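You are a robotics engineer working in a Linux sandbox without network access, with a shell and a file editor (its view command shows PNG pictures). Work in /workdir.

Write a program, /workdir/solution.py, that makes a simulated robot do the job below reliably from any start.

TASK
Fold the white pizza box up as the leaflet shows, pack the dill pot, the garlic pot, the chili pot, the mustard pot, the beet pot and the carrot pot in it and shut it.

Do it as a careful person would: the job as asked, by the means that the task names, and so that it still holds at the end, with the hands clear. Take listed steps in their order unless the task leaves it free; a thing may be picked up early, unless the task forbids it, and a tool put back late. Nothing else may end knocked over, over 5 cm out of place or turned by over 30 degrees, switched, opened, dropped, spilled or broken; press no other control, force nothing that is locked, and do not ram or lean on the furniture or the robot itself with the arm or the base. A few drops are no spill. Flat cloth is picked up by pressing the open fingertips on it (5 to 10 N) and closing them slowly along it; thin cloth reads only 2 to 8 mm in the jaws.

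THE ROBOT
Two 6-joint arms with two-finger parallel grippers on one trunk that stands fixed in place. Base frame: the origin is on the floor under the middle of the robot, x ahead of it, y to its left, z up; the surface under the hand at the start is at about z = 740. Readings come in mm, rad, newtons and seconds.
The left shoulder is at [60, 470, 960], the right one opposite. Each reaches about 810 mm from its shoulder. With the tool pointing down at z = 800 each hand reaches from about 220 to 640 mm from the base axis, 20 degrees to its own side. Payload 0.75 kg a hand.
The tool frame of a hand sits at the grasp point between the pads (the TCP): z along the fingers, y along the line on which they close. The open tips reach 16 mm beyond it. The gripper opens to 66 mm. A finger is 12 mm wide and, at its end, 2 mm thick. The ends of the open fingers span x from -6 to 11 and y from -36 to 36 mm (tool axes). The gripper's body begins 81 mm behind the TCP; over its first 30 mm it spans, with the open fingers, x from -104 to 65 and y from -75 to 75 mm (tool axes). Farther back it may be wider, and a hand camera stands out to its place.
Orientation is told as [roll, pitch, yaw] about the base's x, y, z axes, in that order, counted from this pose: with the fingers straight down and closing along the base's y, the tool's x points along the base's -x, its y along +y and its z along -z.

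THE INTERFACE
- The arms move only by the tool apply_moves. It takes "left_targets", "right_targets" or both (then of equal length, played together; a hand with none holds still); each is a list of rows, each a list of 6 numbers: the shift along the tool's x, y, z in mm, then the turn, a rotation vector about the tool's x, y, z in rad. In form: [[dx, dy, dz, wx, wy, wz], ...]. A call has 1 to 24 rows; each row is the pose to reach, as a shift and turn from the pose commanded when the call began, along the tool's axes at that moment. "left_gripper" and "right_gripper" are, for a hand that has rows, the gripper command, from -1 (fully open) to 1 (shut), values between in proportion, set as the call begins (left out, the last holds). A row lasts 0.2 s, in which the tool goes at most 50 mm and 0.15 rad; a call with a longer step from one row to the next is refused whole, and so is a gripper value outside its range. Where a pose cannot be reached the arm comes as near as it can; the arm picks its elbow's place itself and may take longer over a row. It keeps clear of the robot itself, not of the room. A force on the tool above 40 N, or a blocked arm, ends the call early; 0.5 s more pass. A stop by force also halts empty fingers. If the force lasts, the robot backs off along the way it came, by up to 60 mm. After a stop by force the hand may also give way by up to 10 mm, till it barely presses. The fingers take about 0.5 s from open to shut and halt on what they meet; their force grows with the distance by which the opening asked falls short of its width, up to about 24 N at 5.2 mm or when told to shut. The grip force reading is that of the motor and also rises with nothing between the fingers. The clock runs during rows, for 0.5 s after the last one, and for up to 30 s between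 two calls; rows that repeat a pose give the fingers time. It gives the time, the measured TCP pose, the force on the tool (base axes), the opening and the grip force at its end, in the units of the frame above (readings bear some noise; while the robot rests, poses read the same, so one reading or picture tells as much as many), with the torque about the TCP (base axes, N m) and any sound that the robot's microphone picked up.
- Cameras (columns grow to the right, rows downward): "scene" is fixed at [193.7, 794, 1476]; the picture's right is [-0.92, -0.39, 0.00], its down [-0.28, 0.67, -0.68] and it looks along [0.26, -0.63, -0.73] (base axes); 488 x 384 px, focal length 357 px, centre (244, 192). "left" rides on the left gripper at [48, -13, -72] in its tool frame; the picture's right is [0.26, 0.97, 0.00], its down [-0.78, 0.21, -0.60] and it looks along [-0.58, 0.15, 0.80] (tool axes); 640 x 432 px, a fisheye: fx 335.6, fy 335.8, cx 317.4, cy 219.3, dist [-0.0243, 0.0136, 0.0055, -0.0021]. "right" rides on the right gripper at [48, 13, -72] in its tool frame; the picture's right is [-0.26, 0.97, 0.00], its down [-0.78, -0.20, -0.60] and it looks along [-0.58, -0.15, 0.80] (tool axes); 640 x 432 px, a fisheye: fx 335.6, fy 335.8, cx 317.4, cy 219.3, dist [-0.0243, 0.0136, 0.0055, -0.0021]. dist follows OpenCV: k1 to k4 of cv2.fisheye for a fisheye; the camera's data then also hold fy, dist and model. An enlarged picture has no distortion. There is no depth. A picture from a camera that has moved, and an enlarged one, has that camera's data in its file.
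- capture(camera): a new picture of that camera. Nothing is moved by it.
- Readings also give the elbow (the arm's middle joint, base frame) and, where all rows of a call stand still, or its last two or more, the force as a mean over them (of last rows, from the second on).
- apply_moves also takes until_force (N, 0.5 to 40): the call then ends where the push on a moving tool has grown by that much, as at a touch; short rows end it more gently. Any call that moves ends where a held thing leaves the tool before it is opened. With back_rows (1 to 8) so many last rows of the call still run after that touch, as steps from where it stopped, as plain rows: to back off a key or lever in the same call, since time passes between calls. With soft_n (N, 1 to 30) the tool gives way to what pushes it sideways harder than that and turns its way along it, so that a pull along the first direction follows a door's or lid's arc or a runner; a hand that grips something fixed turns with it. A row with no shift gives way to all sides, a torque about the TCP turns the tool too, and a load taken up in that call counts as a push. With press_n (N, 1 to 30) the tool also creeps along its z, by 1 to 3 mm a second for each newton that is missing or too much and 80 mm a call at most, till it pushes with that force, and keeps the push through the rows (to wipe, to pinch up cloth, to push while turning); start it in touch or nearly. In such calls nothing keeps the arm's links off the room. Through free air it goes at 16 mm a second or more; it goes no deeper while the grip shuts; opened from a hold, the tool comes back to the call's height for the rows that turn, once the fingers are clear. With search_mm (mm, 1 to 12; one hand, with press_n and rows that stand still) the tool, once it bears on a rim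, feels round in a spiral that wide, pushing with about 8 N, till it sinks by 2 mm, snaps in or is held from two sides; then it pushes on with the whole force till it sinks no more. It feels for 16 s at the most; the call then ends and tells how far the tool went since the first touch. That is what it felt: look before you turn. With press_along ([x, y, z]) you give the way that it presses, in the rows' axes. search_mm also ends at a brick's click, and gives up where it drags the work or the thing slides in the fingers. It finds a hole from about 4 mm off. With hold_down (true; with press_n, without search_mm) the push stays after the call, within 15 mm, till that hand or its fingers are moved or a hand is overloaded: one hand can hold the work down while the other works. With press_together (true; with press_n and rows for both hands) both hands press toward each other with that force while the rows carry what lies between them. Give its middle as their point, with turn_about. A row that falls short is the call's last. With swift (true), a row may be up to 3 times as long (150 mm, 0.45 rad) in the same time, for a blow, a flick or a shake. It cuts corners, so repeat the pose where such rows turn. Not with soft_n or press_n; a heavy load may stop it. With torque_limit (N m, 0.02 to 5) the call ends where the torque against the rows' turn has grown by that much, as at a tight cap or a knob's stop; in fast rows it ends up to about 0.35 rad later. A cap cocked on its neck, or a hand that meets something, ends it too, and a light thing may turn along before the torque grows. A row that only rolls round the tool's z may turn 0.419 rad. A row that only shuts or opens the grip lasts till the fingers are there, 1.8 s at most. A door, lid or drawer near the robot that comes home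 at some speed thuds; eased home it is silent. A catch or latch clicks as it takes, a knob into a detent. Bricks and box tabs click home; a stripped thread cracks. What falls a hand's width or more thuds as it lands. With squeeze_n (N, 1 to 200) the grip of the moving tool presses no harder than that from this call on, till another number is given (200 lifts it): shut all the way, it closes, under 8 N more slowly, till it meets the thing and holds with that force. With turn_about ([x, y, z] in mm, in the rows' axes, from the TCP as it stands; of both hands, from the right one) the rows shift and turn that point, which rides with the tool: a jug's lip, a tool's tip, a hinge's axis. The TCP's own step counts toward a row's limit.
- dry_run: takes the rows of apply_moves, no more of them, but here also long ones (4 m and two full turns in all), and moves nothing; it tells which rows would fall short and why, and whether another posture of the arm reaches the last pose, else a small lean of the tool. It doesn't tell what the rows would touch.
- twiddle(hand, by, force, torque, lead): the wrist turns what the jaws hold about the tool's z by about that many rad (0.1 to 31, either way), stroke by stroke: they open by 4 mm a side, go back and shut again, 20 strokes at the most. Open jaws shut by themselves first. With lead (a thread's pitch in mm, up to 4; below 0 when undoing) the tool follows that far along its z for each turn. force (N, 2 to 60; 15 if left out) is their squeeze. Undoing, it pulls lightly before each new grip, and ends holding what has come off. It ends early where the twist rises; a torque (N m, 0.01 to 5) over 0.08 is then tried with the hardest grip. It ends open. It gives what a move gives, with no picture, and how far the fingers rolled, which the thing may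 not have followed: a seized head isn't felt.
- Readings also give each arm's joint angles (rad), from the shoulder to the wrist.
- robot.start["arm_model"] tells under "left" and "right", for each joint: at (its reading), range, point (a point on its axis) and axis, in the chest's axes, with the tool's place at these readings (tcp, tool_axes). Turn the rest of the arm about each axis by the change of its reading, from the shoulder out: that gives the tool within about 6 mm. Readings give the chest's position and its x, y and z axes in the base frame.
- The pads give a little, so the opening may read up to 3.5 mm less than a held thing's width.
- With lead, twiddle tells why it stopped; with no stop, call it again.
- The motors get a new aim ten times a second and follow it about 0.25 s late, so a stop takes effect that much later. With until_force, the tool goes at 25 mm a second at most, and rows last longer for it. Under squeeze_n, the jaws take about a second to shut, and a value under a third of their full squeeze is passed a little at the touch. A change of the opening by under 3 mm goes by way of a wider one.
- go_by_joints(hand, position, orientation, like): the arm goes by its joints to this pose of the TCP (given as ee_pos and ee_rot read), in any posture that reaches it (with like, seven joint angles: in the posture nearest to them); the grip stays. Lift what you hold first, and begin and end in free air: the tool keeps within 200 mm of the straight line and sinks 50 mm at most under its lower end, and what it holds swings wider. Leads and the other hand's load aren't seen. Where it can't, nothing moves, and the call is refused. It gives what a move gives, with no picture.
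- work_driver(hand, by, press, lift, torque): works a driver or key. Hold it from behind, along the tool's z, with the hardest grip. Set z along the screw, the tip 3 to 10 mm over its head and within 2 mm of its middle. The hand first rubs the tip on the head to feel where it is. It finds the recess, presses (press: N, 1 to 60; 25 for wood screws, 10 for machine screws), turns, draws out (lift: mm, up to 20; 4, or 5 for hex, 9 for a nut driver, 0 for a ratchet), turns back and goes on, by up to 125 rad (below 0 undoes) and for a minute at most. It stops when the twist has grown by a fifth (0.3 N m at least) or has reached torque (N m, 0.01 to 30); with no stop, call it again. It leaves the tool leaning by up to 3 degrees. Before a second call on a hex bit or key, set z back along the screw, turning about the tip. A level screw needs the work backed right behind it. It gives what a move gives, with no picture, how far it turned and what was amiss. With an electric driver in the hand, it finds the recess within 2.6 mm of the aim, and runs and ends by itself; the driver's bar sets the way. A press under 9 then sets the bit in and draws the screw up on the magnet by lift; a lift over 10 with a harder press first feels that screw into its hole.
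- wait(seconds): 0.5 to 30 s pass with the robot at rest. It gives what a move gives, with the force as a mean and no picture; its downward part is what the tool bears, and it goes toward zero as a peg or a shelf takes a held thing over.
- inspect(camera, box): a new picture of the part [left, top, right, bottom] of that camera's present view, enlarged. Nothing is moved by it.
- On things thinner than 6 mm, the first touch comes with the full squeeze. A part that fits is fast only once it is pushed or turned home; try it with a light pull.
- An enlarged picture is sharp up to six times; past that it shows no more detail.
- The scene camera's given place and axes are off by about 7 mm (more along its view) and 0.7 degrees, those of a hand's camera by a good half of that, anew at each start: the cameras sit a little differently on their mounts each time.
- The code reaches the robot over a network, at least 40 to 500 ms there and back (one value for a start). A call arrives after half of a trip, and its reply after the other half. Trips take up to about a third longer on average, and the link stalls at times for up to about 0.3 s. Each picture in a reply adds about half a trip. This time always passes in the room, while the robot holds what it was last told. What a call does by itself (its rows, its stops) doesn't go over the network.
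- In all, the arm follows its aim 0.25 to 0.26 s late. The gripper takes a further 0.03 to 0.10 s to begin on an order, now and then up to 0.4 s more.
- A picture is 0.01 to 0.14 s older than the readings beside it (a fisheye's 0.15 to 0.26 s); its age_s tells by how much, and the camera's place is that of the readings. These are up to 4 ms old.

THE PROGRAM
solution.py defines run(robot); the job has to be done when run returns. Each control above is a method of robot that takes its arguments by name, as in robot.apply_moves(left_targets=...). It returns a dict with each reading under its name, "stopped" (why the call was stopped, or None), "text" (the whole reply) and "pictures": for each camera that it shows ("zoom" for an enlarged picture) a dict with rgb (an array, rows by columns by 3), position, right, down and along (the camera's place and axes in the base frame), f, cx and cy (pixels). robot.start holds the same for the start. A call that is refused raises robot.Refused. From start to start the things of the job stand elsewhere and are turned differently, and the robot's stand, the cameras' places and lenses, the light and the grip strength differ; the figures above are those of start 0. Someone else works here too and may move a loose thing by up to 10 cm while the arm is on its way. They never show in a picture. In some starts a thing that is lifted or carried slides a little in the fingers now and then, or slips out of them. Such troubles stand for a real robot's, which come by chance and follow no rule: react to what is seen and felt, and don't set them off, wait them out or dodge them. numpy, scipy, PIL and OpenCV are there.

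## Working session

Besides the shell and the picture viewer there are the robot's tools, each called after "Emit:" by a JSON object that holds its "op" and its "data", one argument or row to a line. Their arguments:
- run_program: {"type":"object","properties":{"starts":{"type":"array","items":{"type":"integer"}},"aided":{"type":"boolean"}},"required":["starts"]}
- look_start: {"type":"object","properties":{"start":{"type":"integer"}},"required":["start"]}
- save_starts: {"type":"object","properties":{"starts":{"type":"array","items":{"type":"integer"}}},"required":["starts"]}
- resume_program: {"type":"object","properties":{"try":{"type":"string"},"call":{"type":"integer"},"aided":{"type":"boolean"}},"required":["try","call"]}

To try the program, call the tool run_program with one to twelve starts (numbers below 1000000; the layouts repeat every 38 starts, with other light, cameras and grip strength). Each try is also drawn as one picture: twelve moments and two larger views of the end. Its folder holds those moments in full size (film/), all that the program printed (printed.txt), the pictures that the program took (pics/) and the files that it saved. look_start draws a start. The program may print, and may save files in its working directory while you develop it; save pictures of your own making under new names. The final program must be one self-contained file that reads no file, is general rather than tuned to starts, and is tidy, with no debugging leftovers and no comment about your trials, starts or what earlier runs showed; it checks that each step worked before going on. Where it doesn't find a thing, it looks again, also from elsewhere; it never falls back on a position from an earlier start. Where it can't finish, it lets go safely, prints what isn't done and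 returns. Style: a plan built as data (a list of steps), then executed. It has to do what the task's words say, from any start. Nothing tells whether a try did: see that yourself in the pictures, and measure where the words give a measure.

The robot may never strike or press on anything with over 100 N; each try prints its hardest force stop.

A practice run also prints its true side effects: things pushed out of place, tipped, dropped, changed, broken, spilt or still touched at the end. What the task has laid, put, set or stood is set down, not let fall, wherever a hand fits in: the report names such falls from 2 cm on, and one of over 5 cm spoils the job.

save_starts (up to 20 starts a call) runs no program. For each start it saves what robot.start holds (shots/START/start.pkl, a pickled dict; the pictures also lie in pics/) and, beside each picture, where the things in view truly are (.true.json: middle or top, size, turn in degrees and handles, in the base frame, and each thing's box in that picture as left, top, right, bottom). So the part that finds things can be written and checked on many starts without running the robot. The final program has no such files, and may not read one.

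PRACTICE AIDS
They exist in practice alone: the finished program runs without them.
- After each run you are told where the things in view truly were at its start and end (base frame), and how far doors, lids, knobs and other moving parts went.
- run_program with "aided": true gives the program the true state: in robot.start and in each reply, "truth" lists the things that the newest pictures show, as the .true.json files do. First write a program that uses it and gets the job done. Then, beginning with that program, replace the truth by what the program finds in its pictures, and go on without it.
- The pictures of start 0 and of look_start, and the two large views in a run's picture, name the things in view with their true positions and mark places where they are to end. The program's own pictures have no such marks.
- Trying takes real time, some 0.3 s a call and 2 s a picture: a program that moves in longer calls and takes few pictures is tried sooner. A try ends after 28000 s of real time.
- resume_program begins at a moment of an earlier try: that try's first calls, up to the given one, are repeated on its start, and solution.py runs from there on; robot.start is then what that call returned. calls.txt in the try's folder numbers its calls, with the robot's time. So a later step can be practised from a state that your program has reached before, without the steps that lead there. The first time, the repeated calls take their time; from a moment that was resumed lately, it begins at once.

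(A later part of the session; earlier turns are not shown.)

Emit:
{"op": "run_program", "data": {
  "starts": [85,88,89,90,91,92,93,94,95,96,97,98],
  "aided": true
}}

```text
start 85: the program ran to its end; ended at 2986 s after 1843 calls; force stops 5, the hardest at 40 N; side effects: none; picture: runs/063_start85/film.png
truly, at the start (base frame, mm): white pizza box middle [453.0, 257.0, 741.0], turned 24.0 degrees; dill pot middle [578.0, -103.0, 752.0], turned -162.0 degrees; white pizza box inside top [452.0, 259.0, 743.0], turned 24.0 degrees; garlic pot middle [274.0, -113.0, 752.0], turned 128.0 degrees; chili pot middle [575.0, -27.0, 752.0], turned 118.0 degrees; mustard pot middle [305.0, 35.0, 752.0], turned -59.0 degrees; beet pot middle [456.0, -42.0, 752.0], turned -48.0 degrees; carrot pot middle [476.0, -160.0, 752.0], turned 92.0 degrees; wiper cage middle [340.0, -240.0, 768.0], turned -70.0 degrees; white pizza box left side middle [351.0, 213.0, 741.0], turned to 0.0 degrees (shut 90.0, open 0.0); white pizza box left front ear middle [398.0, 105.0, 741.0], turned to -0.0 degrees (shut 90.0, open 0.0); white pizza box left back ear middle [305.0, 318.0, 741.0], turned to 0.0 degrees (shut 90.0, open 0.0); white pizza box front wall middle [499.0, 151.0, 741.0], turned to -0.0 degrees (shut 90.0, open 0.0); white pizza box wall top middle [510.0, 126.0, 741.0], turned to -0.0 degrees (shut 90.0, open 0.0); cone sieve middle [330.0, -365.0, 769.0], turned -90.0 degrees; white pizza box inner wall middle [521.0, 101.0, 741.0], turned to 0.0 degrees (shut 90.0, open 0.0)
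truly, at the end (base frame, mm): white pizza box middle [410.0, 203.0, 741.0], turned -4.0 degrees; white pizza box inside top [410.0, 205.0, 743.0], turned -4.0 degrees; cone sieve middle [330.0, -365.0, 769.0], turned -90.0 degrees; wiper cage middle [340.0, -240.0, 768.0], turned -70.0 degrees; white pizza box back wall middle [416.0, 296.0, 766.0], turned to 87.5 degrees (shut 90.0, open 0.0); white pizza box lid middle [410.0, 211.0, 786.0], turned to 94.7 degrees (shut 90.0, open 0.0); white pizza box left side middle [323.0, 209.0, 766.0], turned to 89.6 degrees (shut 90.0, open 0.0); spouted bowl middle [499.0, -310.0, 773.0], turned -90.0 degrees; orange seal ring middle [300.0, -463.0, 744.0], turned -90.0 degrees; white pizza box wall top middle [404.0, 115.0, 790.0], turned to 88.4 degrees (shut 90.0, open 0.0); white pizza box right side middle [496.0, 198.0, 766.0], turned to 89.6 degrees (shut 90.0, open 0.0); white pizza box inner wall middle [404.0, 119.0, 766.0], turned to 90.7 degrees (shut 90.0, open 0.0); white pizza box front wall middle [403.0, 112.0, 766.0], turned to 89.4 degrees (shut 90.0, open 0.0); strainer stand middle [460.0, -525.0, 793.0], turned -90.0 degrees; juice cup middle [310.0, -660.0, 767.0], turned -90.0 degrees
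truly, parts that move: white pizza box left side turns from 90 (shut) to 0 (open) degrees: 0 at the start, 0 to 140.8 on the way, 89.6 at the end; white pizza box left front ear turns from 90 (shut) to 0 (open) degrees: -0 at the start, -13.2 to 136.9 on the way, 89.6 at the end; white pizza box left back ear turns from 90 (shut) to 0 (open) degrees: 0 at the start, -13.1 to 149.3 on the way, 89.4 at the end; white pizza box front wall turns from 90 (shut) to 0 (open) degrees: -0 at the start, -0.3 to 92.9 on the way, 89.4 at the end; white pizza box wall top turns from 90 (shut) to 0 (open) degrees: -0 at the start, -0.8 to 90.8 on the way, 88.4 at the end; white pizza box inner wall turns from 90 (shut) to 0 (open) degrees: 0 at the start, -0.2 to 143.5 on the way, 90.7 at the end; white pizza box back wall turns from 90 (shut) to 0 (open) degrees: -0 at the start, -0.8 to 87.5 on the way, 87.5 at the end; white pizza box left lid wing turns from 90 (shut) to 0 (open) degrees: 0 at the start, 0 to 157.2 on the way, 93.3 at the end
Trouble (fold up the other side wall): the finger did not come down on the card
Not yet done: fold up the other side wall
The box is folded, packed and shut.

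start 88: the program ran to its end; ended at 3159 s after 1920 calls; force stops 4, the hardest at 40 N; side effects: none; picture: runs/063_start88/film.png
truly, at the start (base frame, mm): white pizza box middle [378.0, 223.0, 741.0], turned 3.0 degrees; dill pot middle [431.0, -96.0, 752.0], turned 112.0 degrees; white pizza box inside top [378.0, 225.0, 743.0], turned 3.0 degrees; garlic pot middle [333.0, -43.0, 752.0], turned 9.0 degrees; chili pot middle [466.0, -2.0, 752.0], turned 95.0 degrees; mustard pot middle [288.0, -116.0, 752.0], turned -65.0 degrees; beet pot middle [541.0, 20.0, 752.0], turned -80.0 degrees; carrot pot middle [524.0, -115.0, 752.0], turned -174.0 degrees; wiper cage middle [340.0, -240.0, 768.0], turned -70.0 degrees; white pizza box inner wall middle [388.0, 53.0, 741.0], turned to 0.0 degrees (shut 90.0, open 0.0); white pizza box left front ear middle [275.0, 99.0, 741.0], turned to -0.0 degrees (shut 90.0, open 0.0); white pizza box front wall middle [385.0, 108.0, 741.0], turned to -0.0 degrees (shut 90.0, open 0.0); white pizza box wall top middle [386.0, 80.0, 741.0], turned to -0.0 degrees (shut 90.0, open 0.0); white pizza box left side middle [268.0, 217.0, 741.0], turned to 0.0 degrees (shut 90.0, open 0.0); cone sieve middle [330.0, -365.0, 769.0], turned -90.0 degrees; white pizza box right front ear middle [495.0, 113.0, 741.0], turned to -0.0 degrees (shut 90.0, open 0.0)
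truly, at the end (base frame, mm): white pizza box inside top [407.0, 202.0, 743.0], turned 0.0 degrees; cone sieve middle [330.0, -365.0, 769.0], turned -90.0 degrees; wiper cage middle [340.0, -240.0, 768.0], turned -70.0 degrees; white pizza box back wall middle [407.0, 293.0, 766.0], turned to 87.5 degrees (shut 90.0, open 0.0); white pizza box lid middle [407.0, 207.0, 786.0], turned to 94.7 degrees (shut 90.0, open 0.0); white pizza box left lid wing middle [324.0, 205.0, 767.0], turned to 89.2 degrees (shut 90.0, open 0.0); white pizza box left side middle [320.0, 200.0, 766.0], turned to 90.8 degrees (shut 90.0, open 0.0); spouted bowl middle [499.0, -310.0, 773.0], turned -90.0 degrees; orange seal ring middle [300.0, -463.0, 744.0], turned -90.0 degrees; white pizza box wall top middle [407.0, 112.0, 790.0], turned to 87.0 degrees (shut 90.0, open 0.0); white pizza box right side middle [493.0, 200.0, 766.0], turned to 91.1 degrees (shut 90.0, open 0.0); white pizza box inner wall middle [407.0, 116.0, 766.0], turned to 92.2 degrees (shut 90.0, open 0.0); white pizza box front wall middle [407.0, 108.0, 766.0], turned to 89.4 degrees (shut 90.0, open 0.0); strainer stand middle [460.0, -525.0, 793.0], turned -90.0 degrees; pizza box leaflet middle [700.0, 263.0, 873.0], turned -93.0 degrees; juice cup middle [310.0, -660.0, 767.0], turned -90.0 degrees
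truly, parts that move: white pizza box inner wall turns from 90 (shut) to 0 (open) degrees: 0 at the start, -0.1 to 138.1 on the way, 92.2 at the end; white pizza box left front ear turns from 90 (shut) to 0 (open) degrees: -0 at the start, -21.1 to 134.2 on the way, 89.6 at the end; white pizza box front wall turns from 90 (shut) to 0 (open) degrees: -0 at the start, -1.6 to 90.6 on the way, 89.4 at the end; white pizza box wall top turns from 90 (shut) to 0 (open) degrees: -0 at the start, -0.6 to 90.6 on the way, 87 at the end; white pizza box left side turns from 90 (shut) to 0 (open) degrees: 0 at the start, 0 to 143.6 on the way, 90.8 at the end; white pizza box right front ear turns from 90 (shut) to 0 (open) degrees: -0 at the start, -10.2 to 134.9 on the way, 89.6 at the end; white pizza box left back ear turns from 90 (shut) to 0 (open) degrees: 0 at the start, -21.1 to 150.6 on the way, 89.5 at the end; white pizza box back wall turns from 90 (shut) to 0 (open) degrees: -0 at the start, -0.7 to 87.5 on the way, 87.5 at the end
Trouble (shut the lid): the lid flap stands on the front wall
Trouble (shut the lid): the right hand has missed the box
The box is folded, packed and shut.

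start 89: the program ran to its end; ended at 3673 s after 1796 calls; force stops 3, the hardest at 40 N; side effects: none; picture: runs/063_start89/film.png
truly, at the start (base frame, mm): white pizza box middle [459.0, 187.0, 741.0], turned -32.0 degrees; dill pot middle [447.0, -111.0, 752.0], turned 32.0 degrees; white pizza box inside top [460.0, 188.0, 743.0], turned -32.0 degrees; garlic pot middle [283.0, -229.0, 752.0], turned -8.0 degrees; chili pot middle [379.0, -228.0, 752.0], turned -107.0 degrees; mustard pot middle [363.0, -114.0, 752.0], turned 88.0 degrees; beet pot middle [522.0, -53.0, 752.0], turned -152.0 degrees; carrot pot middle [537.0, -160.0, 752.0], turned -87.0 degrees; wiper cage middle [340.0, -390.0, 768.0], turned -70.0 degrees; white pizza box left front ear middle [303.0, 145.0, 741.0], turned to -0.0 degrees (shut 90.0, open 0.0); white pizza box front wall middle [398.0, 88.0, 741.0], turned to -0.0 degrees (shut 90.0, open 0.0); white pizza box wall top middle [384.0, 65.0, 741.0], turned to -0.0 degrees (shut 90.0, open 0.0); white pizza box inner wall middle [370.0, 42.0, 741.0], turned to 0.0 degrees (shut 90.0, open 0.0); white pizza box left side middle [365.0, 245.0, 741.0], turned to 0.0 degrees (shut 90.0, open 0.0); spouted bowl middle [499.0, -460.0, 773.0], turned -90.0 degrees; white pizza box right front ear middle [491.0, 29.0, 741.0], turned to -0.0 degrees (shut 90.0, open 0.0)
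truly, at the end (base frame, mm): white pizza box inside top [409.0, 202.0, 743.0], turned -7.0 degrees; wiper cage middle [340.0, -390.0, 768.0], turned -70.0 degrees; white pizza box lid middle [410.0, 207.0, 786.0], turned to 94.6 degrees (shut 90.0, open 0.0); white pizza box back wall middle [420.0, 292.0, 766.0], turned to 87.5 degrees (shut 90.0, open 0.0); white pizza box left lid wing middle [329.0, 214.0, 767.0], turned to 91.9 degrees (shut 90.0, open 0.0); white pizza box left side middle [323.0, 210.0, 766.0], turned to 89.6 degrees (shut 90.0, open 0.0); cone sieve middle [330.0, -515.0, 769.0], turned -90.0 degrees; white pizza box wall top middle [398.0, 112.0, 789.0], turned to 91.6 degrees (shut 90.0, open 0.0); white pizza box right side middle [495.0, 190.0, 766.0], turned to 89.6 degrees (shut 90.0, open 0.0); white pizza box inner wall middle [399.0, 116.0, 766.0], turned to 87.6 degrees (shut 90.0, open 0.0); white pizza box front wall middle [398.0, 109.0, 766.0], turned to 89.4 degrees (shut 90.0, open 0.0); spouted bowl middle [499.0, -460.0, 773.0], turned -90.0 degrees; flat lid middle [311.0, 588.0, 764.0], turned -86.0 degrees; flat lid middle [394.0, 593.0, 764.0], turned -86.0 degrees; orange seal ring middle [300.0, -613.0, 744.0], turned -90.0 degrees; screw band middle [481.0, 574.0, 747.0], turned -87.0 degrees
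truly, parts that move: white pizza box left front ear turns from 90 (shut) to 0 (open) degrees: -0 at the start, -18.1 to 132.4 on the way, 89.8 at the end; white pizza box front wall turns from 90 (shut) to 0 (open) degrees: -0 at the start, -0.5 to 93.1 on the way, 89.4 at the end; white pizza box wall top turns from 90 (shut) to 0 (open) degrees: -0 at the start, -1.7 to 95.1 on the way, 91.6 at the end; white pizza box inner wall turns from 90 (shut) to 0 (open) degrees: 0 at the start, -0.1 to 143.7 on the way, 87.6 at the end; white pizza box left side turns from 90 (shut) to 0 (open) degrees: 0 at the start, 0 to 142.5 on the way, 89.6 at the end; white pizza box right front ear turns from 90 (shut) to 0 (open) degrees: -0 at the start, -7.7 to 138.3 on the way, 89.6 at the end; white pizza box back wall turns from 90 (shut) to 0 (open) degrees: -0 at the start, -0.5 to 87.5 on the way, 87.5 at the end; white pizza box left back ear turns from 90 (shut) to 0 (open) degrees: 0 at the start, -18.1 to 148.8 on the way, 89.4 at the end
The box is folded, packed and shut.

start 90: the program ran to its end; ended at 3037 s after 1797 calls; force stops 2, the hardest at 40 N; side effects: none; picture: runs/063_start90/film.png
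truly, at the start (base frame, mm): white pizza box middle [450.0, 65.0, 741.0], turned 10.0 degrees; dill pot middle [430.0, -200.0, 752.0], turned 166.0 degrees; white pizza box inside top [450.0, 66.0, 743.0], turned 10.0 degrees; garlic pot middle [287.0, -143.0, 752.0], turned 102.0 degrees; chili pot middle [277.0, -63.0, 752.0], turned -139.0 degrees; mustard pot middle [598.0, -139.0, 752.0], turned 112.0 degrees; beet pot middle [459.0, -267.0, 752.0], turned -1.0 degrees; carrot pot middle [613.0, -266.0, 752.0], turned 88.0 degrees; white pizza box left side middle [341.0, 45.0, 741.0], turned to 0.0 degrees (shut 90.0, open 0.0); wiper cage middle [340.0, -340.0, 768.0], turned -70.0 degrees; white pizza box left front ear middle [362.0, -70.0, 741.0], turned to -0.0 degrees (shut 90.0, open 0.0); white pizza box left back ear middle [321.0, 159.0, 741.0], turned to 0.0 degrees (shut 90.0, open 0.0); white pizza box front wall middle [470.0, -49.0, 741.0], turned to -0.0 degrees (shut 90.0, open 0.0); white pizza box wall top middle [475.0, -76.0, 741.0], turned to -0.0 degrees (shut 90.0, open 0.0); white pizza box back wall middle [430.0, 179.0, 741.0], turned to -0.0 degrees (shut 90.0, open 0.0); white pizza box inner wall middle [480.0, -103.0, 741.0], turned to 0.0 degrees (shut 90.0, open 0.0)
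truly, at the end (base frame, mm): white pizza box inside top [396.0, 201.0, 743.0], turned -6.0 degrees; wiper cage middle [340.0, -340.0, 768.0], turned -70.0 degrees; white pizza box back wall middle [406.0, 291.0, 766.0], turned to 87.5 degrees (shut 90.0, open 0.0); white pizza box lid middle [397.0, 206.0, 786.0], turned to 94.7 degrees (shut 90.0, open 0.0); white pizza box left side middle [310.0, 209.0, 766.0], turned to 89.6 degrees (shut 90.0, open 0.0); cone sieve middle [330.0, -465.0, 769.0], turned -90.0 degrees; white pizza box wall top middle [386.0, 111.0, 790.0], turned to 90.5 degrees (shut 90.0, open 0.0); spouted bowl middle [499.0, -410.0, 773.0], turned -90.0 degrees; white pizza box right side middle [482.0, 189.0, 766.0], turned to 89.6 degrees (shut 90.0, open 0.0); white pizza box inner wall middle [386.0, 115.0, 766.0], turned to 88.6 degrees (shut 90.0, open 0.0); white pizza box front wall middle [386.0, 108.0, 766.0], turned to 89.4 degrees (shut 90.0, open 0.0); orange seal ring middle [300.0, -563.0, 744.0], turned -90.0 degrees; flat lid middle [311.0, 633.0, 764.0], turned -87.0 degrees; flat lid middle [393.0, 637.0, 764.0], turned -87.0 degrees; strainer stand middle [460.0, -625.0, 793.0], turned -90.0 degrees; screw band middle [480.0, 618.0, 747.0], turned -90.0 degrees
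truly, parts that move: white pizza box left side turns from 90 (shut) to 0 (open) degrees: 0 at the start, 0 to 142.5 on the way, 89.6 at the end; white pizza box left front ear turns from 90 (shut) to 0 (open) degrees: -0 at the start, -18.1 to 135.6 on the way, 89.6 at the end; white pizza box left back ear turns from 90 (shut) to 0 (open) degrees: 0 at the start, -18.1 to 148.6 on the way, 89.4 at the end; white pizza box front wall turns from 90 (shut) to 0 (open) degrees: -0 at the start, -0.3 to 90.9 on the way, 89.4 at the end; white pizza box wall top turns from 90 (shut) to 0 (open) degrees: -0 at the start, -0.7 to 93.6 on the way, 90.5 at the end; white pizza box back wall turns from 90 (shut) to 0 (open) degrees: -0 at the start, -0.6 to 87.5 on the way, 87.5 at the end; white pizza box inner wall turns from 90 (shut) to 0 (open) degrees: 0 at the start, -0.1 to 143.9 on the way, 88.6 at the end; white pizza box right side turns from 90 (shut) to 0 (open) degrees: 0 at the start, 0 to 138.2 on the way, 89.6 at the end
The box is folded, packed and shut.

start 91: the program ran to its end; ended at 2682 s after 1627 calls; force stops 1, the hardest at 40 N; side effects: none; picture: runs/063_start91/film.png
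truly, at the start (base frame, mm): white pizza box middle [395.0, 235.0, 741.0], turned -11.0 degrees; dill pot middle [514.0, -20.0, 752.0], turned -24.0 degrees; white pizza box inside top [396.0, 237.0, 743.0], turned -11.0 degrees; garlic pot middle [583.0, -192.0, 752.0], turned -119.0 degrees; chili pot middle [393.0, -92.0, 752.0], turned 168.0 degrees; mustard pot middle [468.0, -202.0, 752.0], turned -83.0 degrees; beet pot middle [368.0, -21.0, 752.0], turned 66.0 degrees; carrot pot middle [496.0, -120.0, 752.0], turned 120.0 degrees; wiper cage middle [340.0, -290.0, 768.0], turned -70.0 degrees; white pizza box inner wall middle [364.0, 68.0, 741.0], turned to 0.0 degrees (shut 90.0, open 0.0); white pizza box left front ear middle [265.0, 140.0, 741.0], turned to -0.0 degrees (shut 90.0, open 0.0); white pizza box wall top middle [369.0, 95.0, 741.0], turned to -0.0 degrees (shut 90.0, open 0.0); white pizza box front wall middle [374.0, 122.0, 741.0], turned to -0.0 degrees (shut 90.0, open 0.0); white pizza box left side middle [287.0, 256.0, 741.0], turned to 0.0 degrees (shut 90.0, open 0.0); white pizza box right front ear middle [483.0, 100.0, 741.0], turned to -0.0 degrees (shut 90.0, open 0.0); cone sieve middle [330.0, -415.0, 769.0], turned -90.0 degrees
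truly, at the end (base frame, mm): white pizza box middle [409.0, 201.0, 741.0], turned -7.0 degrees; white pizza box inside top [409.0, 203.0, 743.0], turned -7.0 degrees; wiper cage middle [340.0, -290.0, 768.0], turned -70.0 degrees; white pizza box left back ear middle [360.0, 296.0, 766.0], turned to 89.7 degrees (shut 90.0, open 0.0); cone sieve middle [330.0, -415.0, 769.0], turned -90.0 degrees; white pizza box lid middle [410.0, 208.0, 787.0], turned to 94.3 degrees (shut 90.0, open 0.0); white pizza box left lid wing middle [329.0, 216.0, 768.0], turned to 92.2 degrees (shut 90.0, open 0.0); white pizza box back wall middle [420.0, 293.0, 766.0], turned to 87.5 degrees (shut 90.0, open 0.0); white pizza box left side middle [323.0, 212.0, 766.0], turned to 89.6 degrees (shut 90.0, open 0.0); spouted bowl middle [499.0, -360.0, 773.0], turned -90.0 degrees; white pizza box wall top middle [398.0, 113.0, 790.0], turned to 89.1 degrees (shut 90.0, open 0.0); white pizza box right side middle [495.0, 191.0, 766.0], turned to 89.6 degrees (shut 90.0, open 0.0); white pizza box inner wall middle [399.0, 117.0, 766.0], turned to 90.1 degrees (shut 90.0, open 0.0); orange seal ring middle [300.0, -513.0, 744.0], turned -90.0 degrees; white pizza box front wall middle [398.0, 110.0, 766.0], turned to 89.4 degrees (shut 90.0, open 0.0); strainer stand middle [460.0, -575.0, 793.0], turned -90.0 degrees
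truly, parts that move: white pizza box inner wall turns from 90 (shut) to 0 (open) degrees: 0 at the start, -0.9 to 143.4 on the way, 90.1 at the end; white pizza box left front ear turns from 90 (shut) to 0 (open) degrees: -0 at the start, -8.6 to 128.3 on the way, 90 at the end; white pizza box wall top turns from 90 (shut) to 0 (open) degrees: -0 at the start, -1 to 91.7 on the way, 89.1 at the end; white pizza box front wall turns from 90 (shut) to 0 (open) degrees: -0 at the start, -0.3 to 94.6 on the way, 89.4 at the end; white pizza box left side turns from 90 (shut) to 0 (open) degrees: 0 at the start, 0 to 138.7 on the way, 89.6 at the end; white pizza box right front ear turns from 90 (shut) to 0 (open) degrees: -0 at the start, -9.9 to 136.1 on the way, 89.6 at the end; white pizza box left back ear turns from 90 (shut) to 0 (open) degrees: 0 at the start, -8.6 to 151.6 on the way, 89.7 at the end; white pizza box back wall turns from 90 (shut) to 0 (open) degrees: -0 at the start, -0.6 to 87.5 on the way, 87.5 at the end
The box is folded, packed and shut.

start 92: the program ran to its end; ended at 2806 s after 1696 calls; force stops 2, the hardest at 40 N; side effects: none; picture: runs/063_start92/film.png
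truly, at the start (base frame, mm): white pizza box middle [429.0, 230.0, 741.0], turned 14.0 degrees; dill pot middle [282.0, -14.0, 752.0], turned 158.0 degrees; white pizza box inside top [429.0, 232.0, 743.0], turned 14.0 degrees; garlic pot middle [367.0, -178.0, 752.0], turned -29.0 degrees; chili pot middle [540.0, 0.0, 752.0], turned 104.0 degrees; mustard pot middle [532.0, -131.0, 752.0], turned 147.0 degrees; beet pot middle [507.0, -228.0, 752.0], turned -178.0 degrees; carrot pot middle [376.0, -71.0, 752.0], turned 127.0 degrees; white pizza box left front ear middle [351.0, 89.0, 741.0], turned to -0.0 degrees (shut 90.0, open 0.0); white pizza box left side middle [322.0, 203.0, 741.0], turned to 0.0 degrees (shut 90.0, open 0.0); white pizza box front wall middle [458.0, 118.0, 741.0], turned to -0.0 degrees (shut 90.0, open 0.0); white pizza box wall top middle [464.0, 91.0, 741.0], turned to -0.0 degrees (shut 90.0, open 0.0); white pizza box inner wall middle [471.0, 65.0, 741.0], turned to 0.0 degrees (shut 90.0, open 0.0); white pizza box right front ear middle [565.0, 143.0, 741.0], turned to -0.0 degrees (shut 90.0, open 0.0); white pizza box right side middle [537.0, 257.0, 741.0], turned to 0.0 degrees (shut 90.0, open 0.0); white pizza box left back ear middle [294.0, 315.0, 741.0], turned to 0.0 degrees (shut 90.0, open 0.0)
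truly, at the end (base frame, mm): white pizza box middle [404.0, 203.0, 741.0], turned -4.0 degrees; white pizza box inside top [404.0, 205.0, 743.0], turned -4.0 degrees; wiper cage middle [340.0, -290.0, 768.0], turned -70.0 degrees; white pizza box left back ear middle [352.0, 296.0, 766.0], turned to 89.4 degrees (shut 90.0, open 0.0); cone sieve middle [330.0, -415.0, 769.0], turned -90.0 degrees; white pizza box back wall middle [411.0, 295.0, 766.0], turned to 87.5 degrees (shut 90.0, open 0.0); white pizza box lid middle [405.0, 210.0, 786.0], turned to 94.7 degrees (shut 90.0, open 0.0); white pizza box left lid wing middle [323.0, 214.0, 767.0], turned to 91.0 degrees (shut 90.0, open 0.0); white pizza box left side middle [318.0, 209.0, 766.0], turned to 89.6 degrees (shut 90.0, open 0.0); spouted bowl middle [498.0, -360.0, 773.0], turned -89.0 degrees; white pizza box wall top middle [398.0, 115.0, 790.0], turned to 87.4 degrees (shut 90.0, open 0.0); white pizza box right side middle [491.0, 196.0, 766.0], turned to 89.6 degrees (shut 90.0, open 0.0); white pizza box inner wall middle [398.0, 118.0, 766.0], turned to 91.7 degrees (shut 90.0, open 0.0); orange seal ring middle [300.0, -513.0, 744.0], turned -90.0 degrees; white pizza box front wall middle [397.0, 111.0, 766.0], turned to 89.4 degrees (shut 90.0, open 0.0); strainer stand middle [460.0, -575.0, 793.0], turned -90.0 degrees
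truly, parts that move: white pizza box left front ear turns from 90 (shut) to 0 (open) degrees: -0 at the start, -13.4 to 129.3 on the way, 89.6 at the end; white pizza box left side turns from 90 (shut) to 0 (open) degrees: 0 at the start, 0 to 140.9 on the way, 89.6 at the end; white pizza box front wall turns from 90 (shut) to 0 (open) degrees: -0 at the start, -0.7 to 92.9 on the way, 89.4 at the end; white pizza box wall top turns from 90 (shut) to 0 (open) degrees: -0 at the start, -0.8 to 90.2 on the way, 87.4 at the end; white pizza box inner wall turns from 90 (shut) to 0 (open) degrees: 0 at the start, -0.6 to 142.2 on the way, 91.7 at the end; white pizza box right front ear turns from 90 (shut) to 0 (open) degrees: -0 at the start, -13.1 to 133.7 on the way, 89.6 at the end; white pizza box right side turns from 90 (shut) to 0 (open) degrees: 0 at the start, 0 to 140.8 on the way, 89.6 at the end; white pizza box left back ear turns from 90 (shut) to 0 (open) degrees: 0 at the start, -13.3 to 150.7 on the way, 89.4 at the end
The box is folded, packed and shut.

start 93: the program ran to its end; ended at 2880 s after 1689 calls; force stops 1, the hardest at 40 N; side effects: none; picture: runs/063_start93/film.png
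truly, at the start (base frame, mm): white pizza box middle [477.0, 135.0, 741.0], turned -1.0 degrees; dill pot middle [391.0, -207.0, 752.0], turned -134.0 degrees; white pizza box inside top [477.0, 137.0, 743.0], turned -1.0 degrees; garlic pot middle [652.0, -153.0, 752.0], turned 170.0 degrees; chili pot middle [342.0, -74.0, 752.0], turned -87.0 degrees; mustard pot middle [538.0, -152.0, 752.0], turned -48.0 degrees; beet pot middle [289.0, -228.0, 752.0], turned 65.0 degrees; carrot pot middle [536.0, -263.0, 752.0], turned -152.0 degrees; wiper cage middle [340.0, -340.0, 768.0], turned -70.0 degrees; white pizza box left front ear middle [364.0, 20.0, 741.0], turned to -0.0 degrees (shut 90.0, open 0.0); white pizza box left side middle [366.0, 137.0, 741.0], turned to 0.0 degrees (shut 90.0, open 0.0); cone sieve middle [330.0, -465.0, 769.0], turned -90.0 degrees; spouted bowl middle [499.0, -410.0, 773.0], turned -90.0 degrees; white pizza box left back ear middle [368.0, 252.0, 741.0], turned to 0.0 degrees (shut 90.0, open 0.0); white pizza box front wall middle [475.0, 19.0, 741.0], turned to -0.0 degrees (shut 90.0, open 0.0); white pizza box wall top middle [474.0, -8.0, 741.0], turned to -0.0 degrees (shut 90.0, open 0.0)
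truly, at the end (base frame, mm): white pizza box middle [399.0, 201.0, 741.0], turned -4.0 degrees; white pizza box inside top [399.0, 203.0, 743.0], turned -4.0 degrees; wiper cage middle [340.0, -340.0, 768.0], turned -70.0 degrees; white pizza box left back ear middle [346.0, 294.0, 766.0], turned to 89.5 degrees (shut 90.0, open 0.0); white pizza box lid middle [400.0, 208.0, 786.0], turned to 94.7 degrees (shut 90.0, open 0.0); white pizza box back wall middle [406.0, 294.0, 766.0], turned to 87.5 degrees (shut 90.0, open 0.0); white pizza box left lid wing middle [319.0, 212.0, 767.0], turned to 93.3 degrees (shut 90.0, open 0.0); white pizza box left side middle [313.0, 208.0, 766.0], turned to 89.6 degrees (shut 90.0, open 0.0); cone sieve middle [330.0, -465.0, 769.0], turned -90.0 degrees; white pizza box wall top middle [393.0, 113.0, 790.0], turned to 88.3 degrees (shut 90.0, open 0.0); white pizza box right lid wing middle [482.0, 200.0, 767.0], turned to 89.5 degrees (shut 90.0, open 0.0); spouted bowl middle [499.0, -410.0, 773.0], turned -90.0 degrees; white pizza box right side middle [486.0, 195.0, 766.0], turned to 89.6 degrees (shut 90.0, open 0.0); white pizza box inner wall middle [393.0, 117.0, 766.0], turned to 90.9 degrees (shut 90.0, open 0.0); white pizza box front wall middle [393.0, 110.0, 766.0], turned to 89.4 degrees (shut 90.0, open 0.0); orange seal ring middle [300.0, -563.0, 744.0], turned -90.0 degrees
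truly, parts that move: white pizza box left front ear turns from 90 (shut) to 0 (open) degrees: -0 at the start, -20.8 to 128.5 on the way, 89.6 at the end; white pizza box left side turns from 90 (shut) to 0 (open) degrees: 0 at the start, 0 to 143.5 on the way, 89.6 at the end; white pizza box left back ear turns from 90 (shut) to 0 (open) degrees: 0 at the start, -20.8 to 148.8 on the way, 89.5 at the end; white pizza box front wall turns from 90 (shut) to 0 (open) degrees: -0 at the start, -0.3 to 90.8 on the way, 89.4 at the end; white pizza box wall top turns from 90 (shut) to 0 (open) degrees: -0 at the start, -0.5 to 91.2 on the way, 88.3 at the end; white pizza box back wall turns from 90 (shut) to 0 (open) degrees: -0 at the start, -0.8 to 87.5 on the way, 87.5 at the end; white pizza box right side turns from 90 (shut) to 0 (open) degrees: 0 at the start, 0 to 139.5 on the way, 89.6 at the end; white pizza box right back ear turns from 90 (shut) to 0 (open) degrees: 0 at the start, -10.4 to 151.6 on the way, 89.5 at the end
The box is folded, packed and shut.

start 94: the program ran to its end; ended at 3198 s after 1747 calls; force stops 2, the hardest at 40 N; side effects: none; picture: runs/063_start94/film.png
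truly, at the start (base frame, mm): white pizza box middle [403.0, 110.0, 741.0], turned 30.0 degrees; dill pot middle [389.0, -166.0, 752.0], turned 125.0 degrees; white pizza box inside top [402.0, 111.0, 743.0], turned 30.0 degrees; garlic pot middle [305.0, -173.0, 752.0], turned -116.0 degrees; chili pot middle [609.0, -229.0, 752.0], turned 58.0 degrees; mustard pot middle [513.0, -221.0, 752.0], turned -167.0 degrees; beet pot middle [610.0, -121.0, 752.0], turned 21.0 degrees; carrot pot middle [478.0, -145.0, 752.0], turned 154.0 degrees; wiper cage middle [340.0, -290.0, 768.0], turned -70.0 degrees; white pizza box left side middle [307.0, 54.0, 741.0], turned to 0.0 degrees (shut 90.0, open 0.0); white pizza box left front ear middle [366.0, -48.0, 741.0], turned to -0.0 degrees (shut 90.0, open 0.0); white pizza box front wall middle [461.0, 9.0, 741.0], turned to -0.0 degrees (shut 90.0, open 0.0); spouted bowl middle [499.0, -360.0, 773.0], turned -90.0 degrees; cone sieve middle [330.0, -415.0, 769.0], turned -90.0 degrees; white pizza box wall top middle [475.0, -14.0, 741.0], turned to -0.0 degrees (shut 90.0, open 0.0); white pizza box left back ear middle [249.0, 154.0, 741.0], turned to 0.0 degrees (shut 90.0, open 0.0)
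truly, at the end (base frame, mm): white pizza box middle [410.0, 204.0, 741.0], turned -4.0 degrees; white pizza box inside top [410.0, 206.0, 743.0], turned -4.0 degrees; wiper cage middle [340.0, -290.0, 768.0], turned -70.0 degrees; white pizza box back wall middle [417.0, 296.0, 766.0], turned to 87.5 degrees (shut 90.0, open 0.0); white pizza box lid middle [411.0, 211.0, 786.0], turned to 94.7 degrees (shut 90.0, open 0.0); cone sieve middle [330.0, -415.0, 769.0], turned -90.0 degrees; white pizza box left lid wing middle [329.0, 215.0, 767.0], turned to 92.1 degrees (shut 90.0, open 0.0); white pizza box left side middle [324.0, 211.0, 766.0], turned to 89.6 degrees (shut 90.0, open 0.0); spouted bowl middle [498.0, -362.0, 773.0], turned -90.0 degrees; white pizza box wall top middle [403.0, 116.0, 790.0], turned to 88.8 degrees (shut 90.0, open 0.0); white pizza box right side middle [496.0, 197.0, 766.0], turned to 89.6 degrees (shut 90.0, open 0.0); white pizza box inner wall middle [403.0, 120.0, 766.0], turned to 90.4 degrees (shut 90.0, open 0.0); white pizza box front wall middle [403.0, 112.0, 766.0], turned to 89.4 degrees (shut 90.0, open 0.0); orange seal ring middle [300.0, -513.0, 744.0], turned -90.0 degrees; strainer stand middle [460.0, -575.0, 793.0], turned -90.0 degrees; pizza box leaflet middle [709.0, 203.0, 873.0], turned -87.0 degrees
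truly, parts that move: white pizza box left side turns from 90 (shut) to 0 (open) degrees: 0 at the start, 0 to 142.4 on the way, 89.6 at the end; white pizza box left front ear turns from 90 (shut) to 0 (open) degrees: -0 at the start, -17.8 to 130.2 on the way, 90 at the end; white pizza box front wall turns from 90 (shut) to 0 (open) degrees: -0 at the start, -2.4 to 90.6 on the way, 89.4 at the end; white pizza box wall top turns from 90 (shut) to 0 (open) degrees: -0 at the start, -0.3 to 91.6 on the way, 88.8 at the end; white pizza box left back ear turns from 90 (shut) to 0 (open) degrees: 0 at the start, -17.7 to 149.6 on the way, 89.5 at the end; white pizza box back wall turns from 90 (shut) to 0 (open) degrees: -0 at the start, -0.7 to 87.5 on the way, 87.5 at the end; white pizza box right back ear turns from 90 (shut) to 0 (open) degrees: 0 at the start, -10 to 152.8 on the way, 89.5 at the end; white pizza box right side turns from 90 (shut) to 0 (open) degrees: 0 at the start, 0 to 139.3 on the way, 89.6 at the end
Trouble (roll the inner wall over until its tabs click): the inner wall is not in the fingers
The box is folded, packed and shut.

start 95: the program ran to its end; ended at 3217 s after 1780 calls; force stops 5, the hardest at 40 N; side effects: none; picture: runs/063_start95/film.png
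truly, at the start (base frame, mm): white pizza box middle [447.0, 289.0, 741.0], turned 35.0 degrees; dill pot middle [618.0, 116.0, 752.0], turned 42.0 degrees; white pizza box inside top [446.0, 291.0, 743.0], turned 35.0 degrees; garlic pot middle [344.0, -6.0, 752.0], turned -96.0 degrees; chili pot middle [364.0, 68.0, 752.0], turned 9.0 degrees; mustard pot middle [512.0, -117.0, 752.0], turned 126.0 degrees; beet pot middle [274.0, -35.0, 752.0], turned 66.0 degrees; carrot pot middle [579.0, -10.0, 752.0], turned -82.0 degrees; wiper cage middle [340.0, -190.0, 768.0], turned -70.0 degrees; white pizza box left side middle [356.0, 226.0, 741.0], turned to 0.0 degrees (shut 90.0, open 0.0); white pizza box left back ear middle [290.0, 320.0, 741.0], turned to 0.0 degrees (shut 90.0, open 0.0); cone sieve middle [330.0, -315.0, 769.0], turned -90.0 degrees; white pizza box left front ear middle [424.0, 130.0, 741.0], turned to -0.0 degrees (shut 90.0, open 0.0); white pizza box back wall middle [380.0, 384.0, 741.0], turned to -0.0 degrees (shut 90.0, open 0.0); spouted bowl middle [499.0, -260.0, 773.0], turned -90.0 degrees; white pizza box front wall middle [513.0, 194.0, 741.0], turned to -0.0 degrees (shut 90.0, open 0.0)
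truly, at the end (base frame, mm): white pizza box inside top [406.0, 202.0, 743.0], turned -7.0 degrees; cone sieve middle [330.0, -315.0, 769.0], turned -90.0 degrees; white pizza box back wall middle [416.0, 292.0, 766.0], turned to 87.9 degrees (shut 90.0, open 0.0); white pizza box lid middle [406.0, 207.0, 786.0], turned to 94.2 degrees (shut 90.0, open 0.0); white pizza box left lid wing middle [325.0, 214.0, 767.0], turned to 90.5 degrees (shut 90.0, open 0.0); white pizza box left side middle [319.0, 210.0, 766.0], turned to 89.6 degrees (shut 90.0, open 0.0); wiper cage middle [340.0, -190.0, 768.0], turned -70.0 degrees; orange seal ring middle [300.0, -413.0, 744.0], turned -90.0 degrees; spouted bowl middle [499.0, -260.0, 773.0], turned -90.0 degrees; white pizza box wall top middle [395.0, 112.0, 790.0], turned to 88.4 degrees (shut 90.0, open 0.0); strainer stand middle [460.0, -475.0, 793.0], turned -90.0 degrees; white pizza box right side middle [491.0, 190.0, 766.0], turned to 89.6 degrees (shut 90.0, open 0.0); white pizza box inner wall middle [395.0, 116.0, 766.0], turned to 90.7 degrees (shut 90.0, open 0.0); white pizza box front wall middle [395.0, 109.0, 766.0], turned to 89.4 degrees (shut 90.0, open 0.0); juice cup middle [310.0, -610.0, 767.0], turned -90.0 degrees; pizza box leaflet middle [724.0, 385.0, 873.0], turned -81.0 degrees
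truly, parts that move: white pizza box left side turns from 90 (shut) to 0 (open) degrees: 0 at the start, 0 to 142.3 on the way, 89.6 at the end; white pizza box left back ear turns from 90 (shut) to 0 (open) degrees: 0 at the start, -17.4 to 148.5 on the way, 90 at the end; white pizza box left front ear turns from 90 (shut) to 0 (open) degrees: -0 at the start, -17.4 to 127.7 on the way, 89.6 at the end; white pizza box back wall turns from 90 (shut) to 0 (open) degrees: -0 at the start, -0.6 to 87.9 on the way, 87.9 at the end; white pizza box front wall turns from 90 (shut) to 0 (open) degrees: -0 at the start, -1 to 90.6 on the way, 89.4 at the end; white pizza box right back ear turns from 90 (shut) to 0 (open) degrees: 0 at the start, -8.1 to 153.3 on the way, 90.1 at the end; white pizza box lid turns from 90 (shut) to 0 (open) degrees: 0 at the start, -1.5 to 94.2 on the way, 94.2 at the end; white pizza box left lid wing turns from 90 (shut) to 0 (open) degrees: 0 at the start, 0 to 152.6 on the way, 90.5 at the end
Trouble (pack the six pots): the chili pot is not in the fingers
The box is folded, packed and shut.

start 96: the program ran to its end; ended at 2892 s after 1755 calls; force stops 4, the hardest at 40 N; side effects: none; picture: runs/063_start96/film.png
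truly, at the start (base frame, mm): white pizza box middle [349.0, 233.0, 741.0], turned 2.0 degrees; dill pot middle [531.0, 115.0, 752.0], turned -122.0 degrees; white pizza box inside top [349.0, 235.0, 743.0], turned 2.0 degrees; garlic pot middle [347.0, -157.0, 752.0], turned -125.0 degrees; chili pot middle [482.0, -96.0, 752.0], turned 112.0 degrees; mustard pot middle [448.0, -178.0, 752.0], turned -167.0 degrees; beet pot middle [567.0, -14.0, 752.0], turned -53.0 degrees; carrot pot middle [543.0, -211.0, 752.0], turned -140.0 degrees; wiper cage middle [340.0, -290.0, 768.0], turned -70.0 degrees; white pizza box front wall middle [354.0, 117.0, 741.0], turned to -0.0 degrees (shut 90.0, open 0.0); white pizza box wall top middle [355.0, 90.0, 741.0], turned to -0.0 degrees (shut 90.0, open 0.0); white pizza box left front ear middle [243.0, 111.0, 741.0], turned to -0.0 degrees (shut 90.0, open 0.0); white pizza box inner wall middle [356.0, 63.0, 741.0], turned to 0.0 degrees (shut 90.0, open 0.0); white pizza box left side middle [239.0, 229.0, 741.0], turned to 0.0 degrees (shut 90.0, open 0.0); white pizza box right front ear middle [464.0, 120.0, 741.0], turned to -0.0 degrees (shut 90.0, open 0.0); white pizza box right side middle [460.0, 237.0, 741.0], turned to 0.0 degrees (shut 90.0, open 0.0)
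truly, at the end (base frame, mm): white pizza box inside top [404.0, 208.0, 743.0], turned -4.0 degrees; wiper cage middle [340.0, -290.0, 768.0], turned -70.0 degrees; white pizza box back wall middle [411.0, 298.0, 766.0], turned to 87.7 degrees (shut 90.0, open 0.0); white pizza box lid middle [404.0, 213.0, 786.0], turned to 94.5 degrees (shut 90.0, open 0.0); cone sieve middle [330.0, -415.0, 769.0], turned -90.0 degrees; white pizza box left lid wing middle [323.0, 216.0, 767.0], turned to 91.6 degrees (shut 90.0, open 0.0); white pizza box left side middle [317.0, 212.0, 766.0], turned to 89.6 degrees (shut 90.0, open 0.0); spouted bowl middle [499.0, -360.0, 773.0], turned -90.0 degrees; white pizza box wall top middle [397.0, 118.0, 790.0], turned to 88.2 degrees (shut 90.0, open 0.0); white pizza box right side middle [490.0, 199.0, 766.0], turned to 89.6 degrees (shut 90.0, open 0.0); white pizza box inner wall middle [397.0, 121.0, 766.0], turned to 91.0 degrees (shut 90.0, open 0.0); white pizza box front wall middle [397.0, 114.0, 766.0], turned to 89.4 degrees (shut 90.0, open 0.0); orange seal ring middle [300.0, -513.0, 744.0], turned -90.0 degrees; strainer stand middle [460.0, -575.0, 793.0], turned -90.0 degrees; flat lid middle [308.0, 672.0, 764.0], turned -90.0 degrees; flat lid middle [392.0, 672.0, 764.0], turned -90.0 degrees
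truly, parts that move: white pizza box front wall turns from 90 (shut) to 0 (open) degrees: -0 at the start, -0.8 to 92.2 on the way, 89.4 at the end; white pizza box wall top turns from 90 (shut) to 0 (open) degrees: -0 at the start, -2.3 to 90.9 on the way, 88.2 at the end; white pizza box left front ear turns from 90 (shut) to 0 (open) degrees: -0 at the start, -11.1 to 133.2 on the way, 89.6 at the end; white pizza box inner wall turns from 90 (shut) to 0 (open) degrees: 0 at the start, -0.1 to 140.8 on the way, 91 at the end; white pizza box left side turns from 90 (shut) to 0 (open) degrees: 0 at the start, 0 to 139.8 on the way, 89.6 at the end; white pizza box right front ear turns from 90 (shut) to 0 (open) degrees: -0 at the start, -6.5 to 135.1 on the way, 89.6 at the end; white pizza box right side turns from 90 (shut) to 0 (open) degrees: 0 at the start, 0 to 137.6 on the way, 89.6 at the end; white pizza box left back ear turns from 90 (shut) to 0 (open) degrees: 0 at the start, -11.1 to 150.4 on the way, 89.4 at the end
The box is folded, packed and shut.

start 97: the program ran to its end; ended at 0 s after 1 calls; force stops 0; side effects: none; picture: runs/063_start97/film.png
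truly, at the start (base frame, mm): white pizza box middle [452.0, 306.0, 741.0], turned 37.0 degrees; dill pot middle [375.0, -33.0, 752.0], turned -94.0 degrees; white pizza box inside top [451.0, 307.0, 743.0], turned 37.0 degrees; garlic pot middle [547.0, -17.0, 752.0], turned -132.0 degrees; chili pot middle [372.0, 41.0, 752.0], turned -47.0 degrees; mustard pot middle [313.0, 125.0, 752.0], turned -132.0 degrees; beet pot middle [645.0, 137.0, 752.0], turned -88.0 degrees; carrot pot middle [471.0, 46.0, 752.0], turned 171.0 degrees; white pizza box back wall middle [382.0, 398.0, 741.0], turned to -0.0 degrees (shut 90.0, open 0.0); white pizza box right back ear middle [470.0, 464.0, 741.0], turned to 0.0 degrees (shut 90.0, open 0.0); white pizza box right side middle [540.0, 373.0, 741.0], turned to 0.0 degrees (shut 90.0, open 0.0); white pizza box left back ear middle [294.0, 330.0, 741.0], turned to 0.0 degrees (shut 90.0, open 0.0); white pizza box left side middle [364.0, 239.0, 741.0], turned to 0.0 degrees (shut 90.0, open 0.0); white pizza box lid middle [315.0, 486.0, 741.0], turned to -0.0 degrees (shut 90.0, open 0.0); white pizza box front wall middle [522.0, 214.0, 741.0], turned to -0.0 degrees (shut 90.0, open 0.0); white pizza box right lid wing middle [393.0, 549.0, 741.0], turned to 0.0 degrees (shut 90.0, open 0.0)
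truly, at the end (base frame, mm): white pizza box middle [452.0, 306.0, 741.0], turned 37.0 degrees; dill pot middle [375.0, -33.0, 752.0], turned -94.0 degrees; white pizza box inside top [451.0, 307.0, 743.0], turned 37.0 degrees; garlic pot middle [547.0, -17.0, 752.0], turned -132.0 degrees; chili pot middle [372.0, 41.0, 752.0], turned -47.0 degrees; mustard pot middle [313.0, 125.0, 752.0], turned -132.0 degrees; beet pot middle [645.0, 137.0, 752.0], turned -88.0 degrees; carrot pot middle [471.0, 46.0, 752.0], turned 171.0 degrees; white pizza box back wall middle [382.0, 398.0, 741.0], turned to -0.0 degrees (shut 90.0, open 0.0); white pizza box right back ear middle [470.0, 464.0, 741.0], turned to 0.0 degrees (shut 90.0, open 0.0); white pizza box right side middle [540.0, 373.0, 741.0], turned to 0.0 degrees (shut 90.0, open 0.0); white pizza box left back ear middle [294.0, 330.0, 741.0], turned to 0.0 degrees (shut 90.0, open 0.0); white pizza box left side middle [364.0, 239.0, 741.0], turned to 0.0 degrees (shut 90.0, open 0.0); white pizza box lid middle [315.0, 486.0, 741.0], turned to -0.0 degrees (shut 90.0, open 0.0); white pizza box front wall middle [522.0, 214.0, 741.0], turned to -0.0 degrees (shut 90.0, open 0.0); white pizza box right lid wing middle [393.0, 549.0, 741.0], turned to 0.0 degrees (shut 90.0, open 0.0)
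truly, parts that move: white pizza box back wall turns from 90 (shut) to 0 (open) degrees: -0 at the start, -0 to -0 on the way, -0 at the end; white pizza box right back ear turns from 90 (shut) to 0 (open) degrees: 0 at the start, 0 to 0 on the way, 0 at the end; white pizza box right side turns from 90 (shut) to 0 (open) degrees: 0 at the start, 0 to 0 on the way, 0 at the end; white pizza box left back ear turns from 90 (shut) to 0 (open) degrees: 0 at the start, 0 to 0 on the way, 0 at the end; white pizza box left side turns from 90 (shut) to 0 (open) degrees: 0 at the start, 0 to 0 on the way, 0 at the end; white pizza box lid turns from 90 (shut) to 0 (open) degrees: -0 at the start, -0 to -0 on the way, -0 at the end; white pizza box front wall turns from 90 (shut) to 0 (open) degrees: -0 at the start, -0 to -0 on the way, -0 at the end; white pizza box right lid wing turns from 90 (shut) to 0 (open) degrees: 0 at the start, 0 to 0 on the way, 0 at the end
EXC solution.py", line 158, in balls
    elbow, wrist = forward(side, inverse(side, p, R))[2][2:4]
                   ~~~~~~~^^^^^^^^^^^^^^^^^^^^^^^^^^^
  File "solution.py", line 111, in forward
    a = rot([0, 0, s * q[0]])
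                       ~^^^
TypeError: 'NoneType' object is not subscriptable

start 98: the program ran to its end; ended at 3100 s after 1593 calls; force stops 1, the hardest at 43 N; side effects: none; picture: runs/063_start98/film.png
truly, at the start (base frame, mm): white pizza box middle [478.0, 139.0, 741.0], turned -7.0 degrees; dill pot middle [365.0, -174.0, 752.0], turned 43.0 degrees; white pizza box inside top [478.0, 141.0, 743.0], turned -7.0 degrees; garlic pot middle [469.0, -232.0, 752.0], turned -31.0 degrees; chili pot middle [320.0, -42.0, 752.0], turned 95.0 degrees; mustard pot middle [569.0, -192.0, 752.0], turned 113.0 degrees; beet pot middle [508.0, -121.0, 752.0], turned 2.0 degrees; carrot pot middle [397.0, -98.0, 752.0], turned -119.0 degrees; wiper cage middle [390.0, -340.0, 768.0], turned -70.0 degrees; white pizza box left front ear middle [354.0, 37.0, 741.0], turned to -0.0 degrees (shut 90.0, open 0.0); white pizza box left side middle [368.0, 153.0, 741.0], turned to 0.0 degrees (shut 90.0, open 0.0); white pizza box front wall middle [463.0, 24.0, 741.0], turned to -0.0 degrees (shut 90.0, open 0.0); white pizza box wall top middle [460.0, -3.0, 741.0], turned to -0.0 degrees (shut 90.0, open 0.0); spouted bowl middle [549.0, -410.0, 773.0], turned -90.0 degrees; cone sieve middle [380.0, -465.0, 769.0], turned -90.0 degrees; white pizza box inner wall middle [457.0, -29.0, 741.0], turned to 0.0 degrees (shut 90.0, open 0.0)
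truly, at the end (base frame, mm): white pizza box middle [406.0, 206.0, 741.0], turned -5.0 degrees; white pizza box inside top [406.0, 208.0, 743.0], turned -5.0 degrees; white pizza box left back ear middle [355.0, 300.0, 766.0], turned to 89.5 degrees (shut 90.0, open 0.0); wiper cage middle [390.0, -340.0, 768.0], turned -70.0 degrees; white pizza box lid middle [406.0, 213.0, 786.0], turned to 94.6 degrees (shut 90.0, open 0.0); white pizza box back wall middle [414.0, 299.0, 766.0], turned to 87.5 degrees (shut 90.0, open 0.0); white pizza box left lid wing middle [325.0, 218.0, 767.0], turned to 90.7 degrees (shut 90.0, open 0.0); white pizza box left side middle [320.0, 214.0, 766.0], turned to 89.8 degrees (shut 90.0, open 0.0); cone sieve middle [380.0, -465.0, 769.0], turned -90.0 degrees; white pizza box wall top middle [398.0, 118.0, 790.0], turned to 87.5 degrees (shut 90.0, open 0.0); white pizza box right side middle [492.0, 198.0, 766.0], turned to 89.6 degrees (shut 90.0, open 0.0); white pizza box inner wall middle [398.0, 122.0, 766.0], turned to 91.6 degrees (shut 90.0, open 0.0); white pizza box front wall middle [397.0, 115.0, 766.0], turned to 89.4 degrees (shut 90.0, open 0.0); spouted bowl middle [549.0, -410.0, 773.0], turned -90.0 degrees; orange seal ring middle [350.0, -563.0, 744.0], turned -90.0 degrees; flat lid middle [358.0, 622.0, 764.0], turned -90.0 degrees
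truly, parts that move: white pizza box left front ear turns from 90 (shut) to 0 (open) degrees: -0 at the start, -9.8 to 132.8 on the way, 89.6 at the end; white pizza box left side turns from 90 (shut) to 0 (open) degrees: 0 at the start, 0 to 139.2 on the way, 89.8 at the end; white pizza box front wall turns from 90 (shut) to 0 (open) degrees: -0 at the start, -0.3 to 91.1 on the way, 89.4 at the end; white pizza box wall top turns from 90 (shut) to 0 (open) degrees: -0 at the start, -0.4 to 90.5 on the way, 87.5 at the end; white pizza box inner wall turns from 90 (shut) to 0 (open) degrees: 0 at the start, -0.1 to 143.2 on the way, 91.6 at the end; white pizza box back wall turns from 90 (shut) to 0 (open) degrees: -0 at the start, -0.7 to 87.5 on the way, 87.5 at the end; white pizza box left back ear turns from 90 (shut) to 0 (open) degrees: 0 at the start, -9.8 to 151.9 on the way, 89.5 at the end; white pizza box right side turns from 90 (shut) to 0 (open) degrees: 0 at the start, 0 to 138.4 on the way, 89.6 at the end
The box is folded, packed and shut.
```

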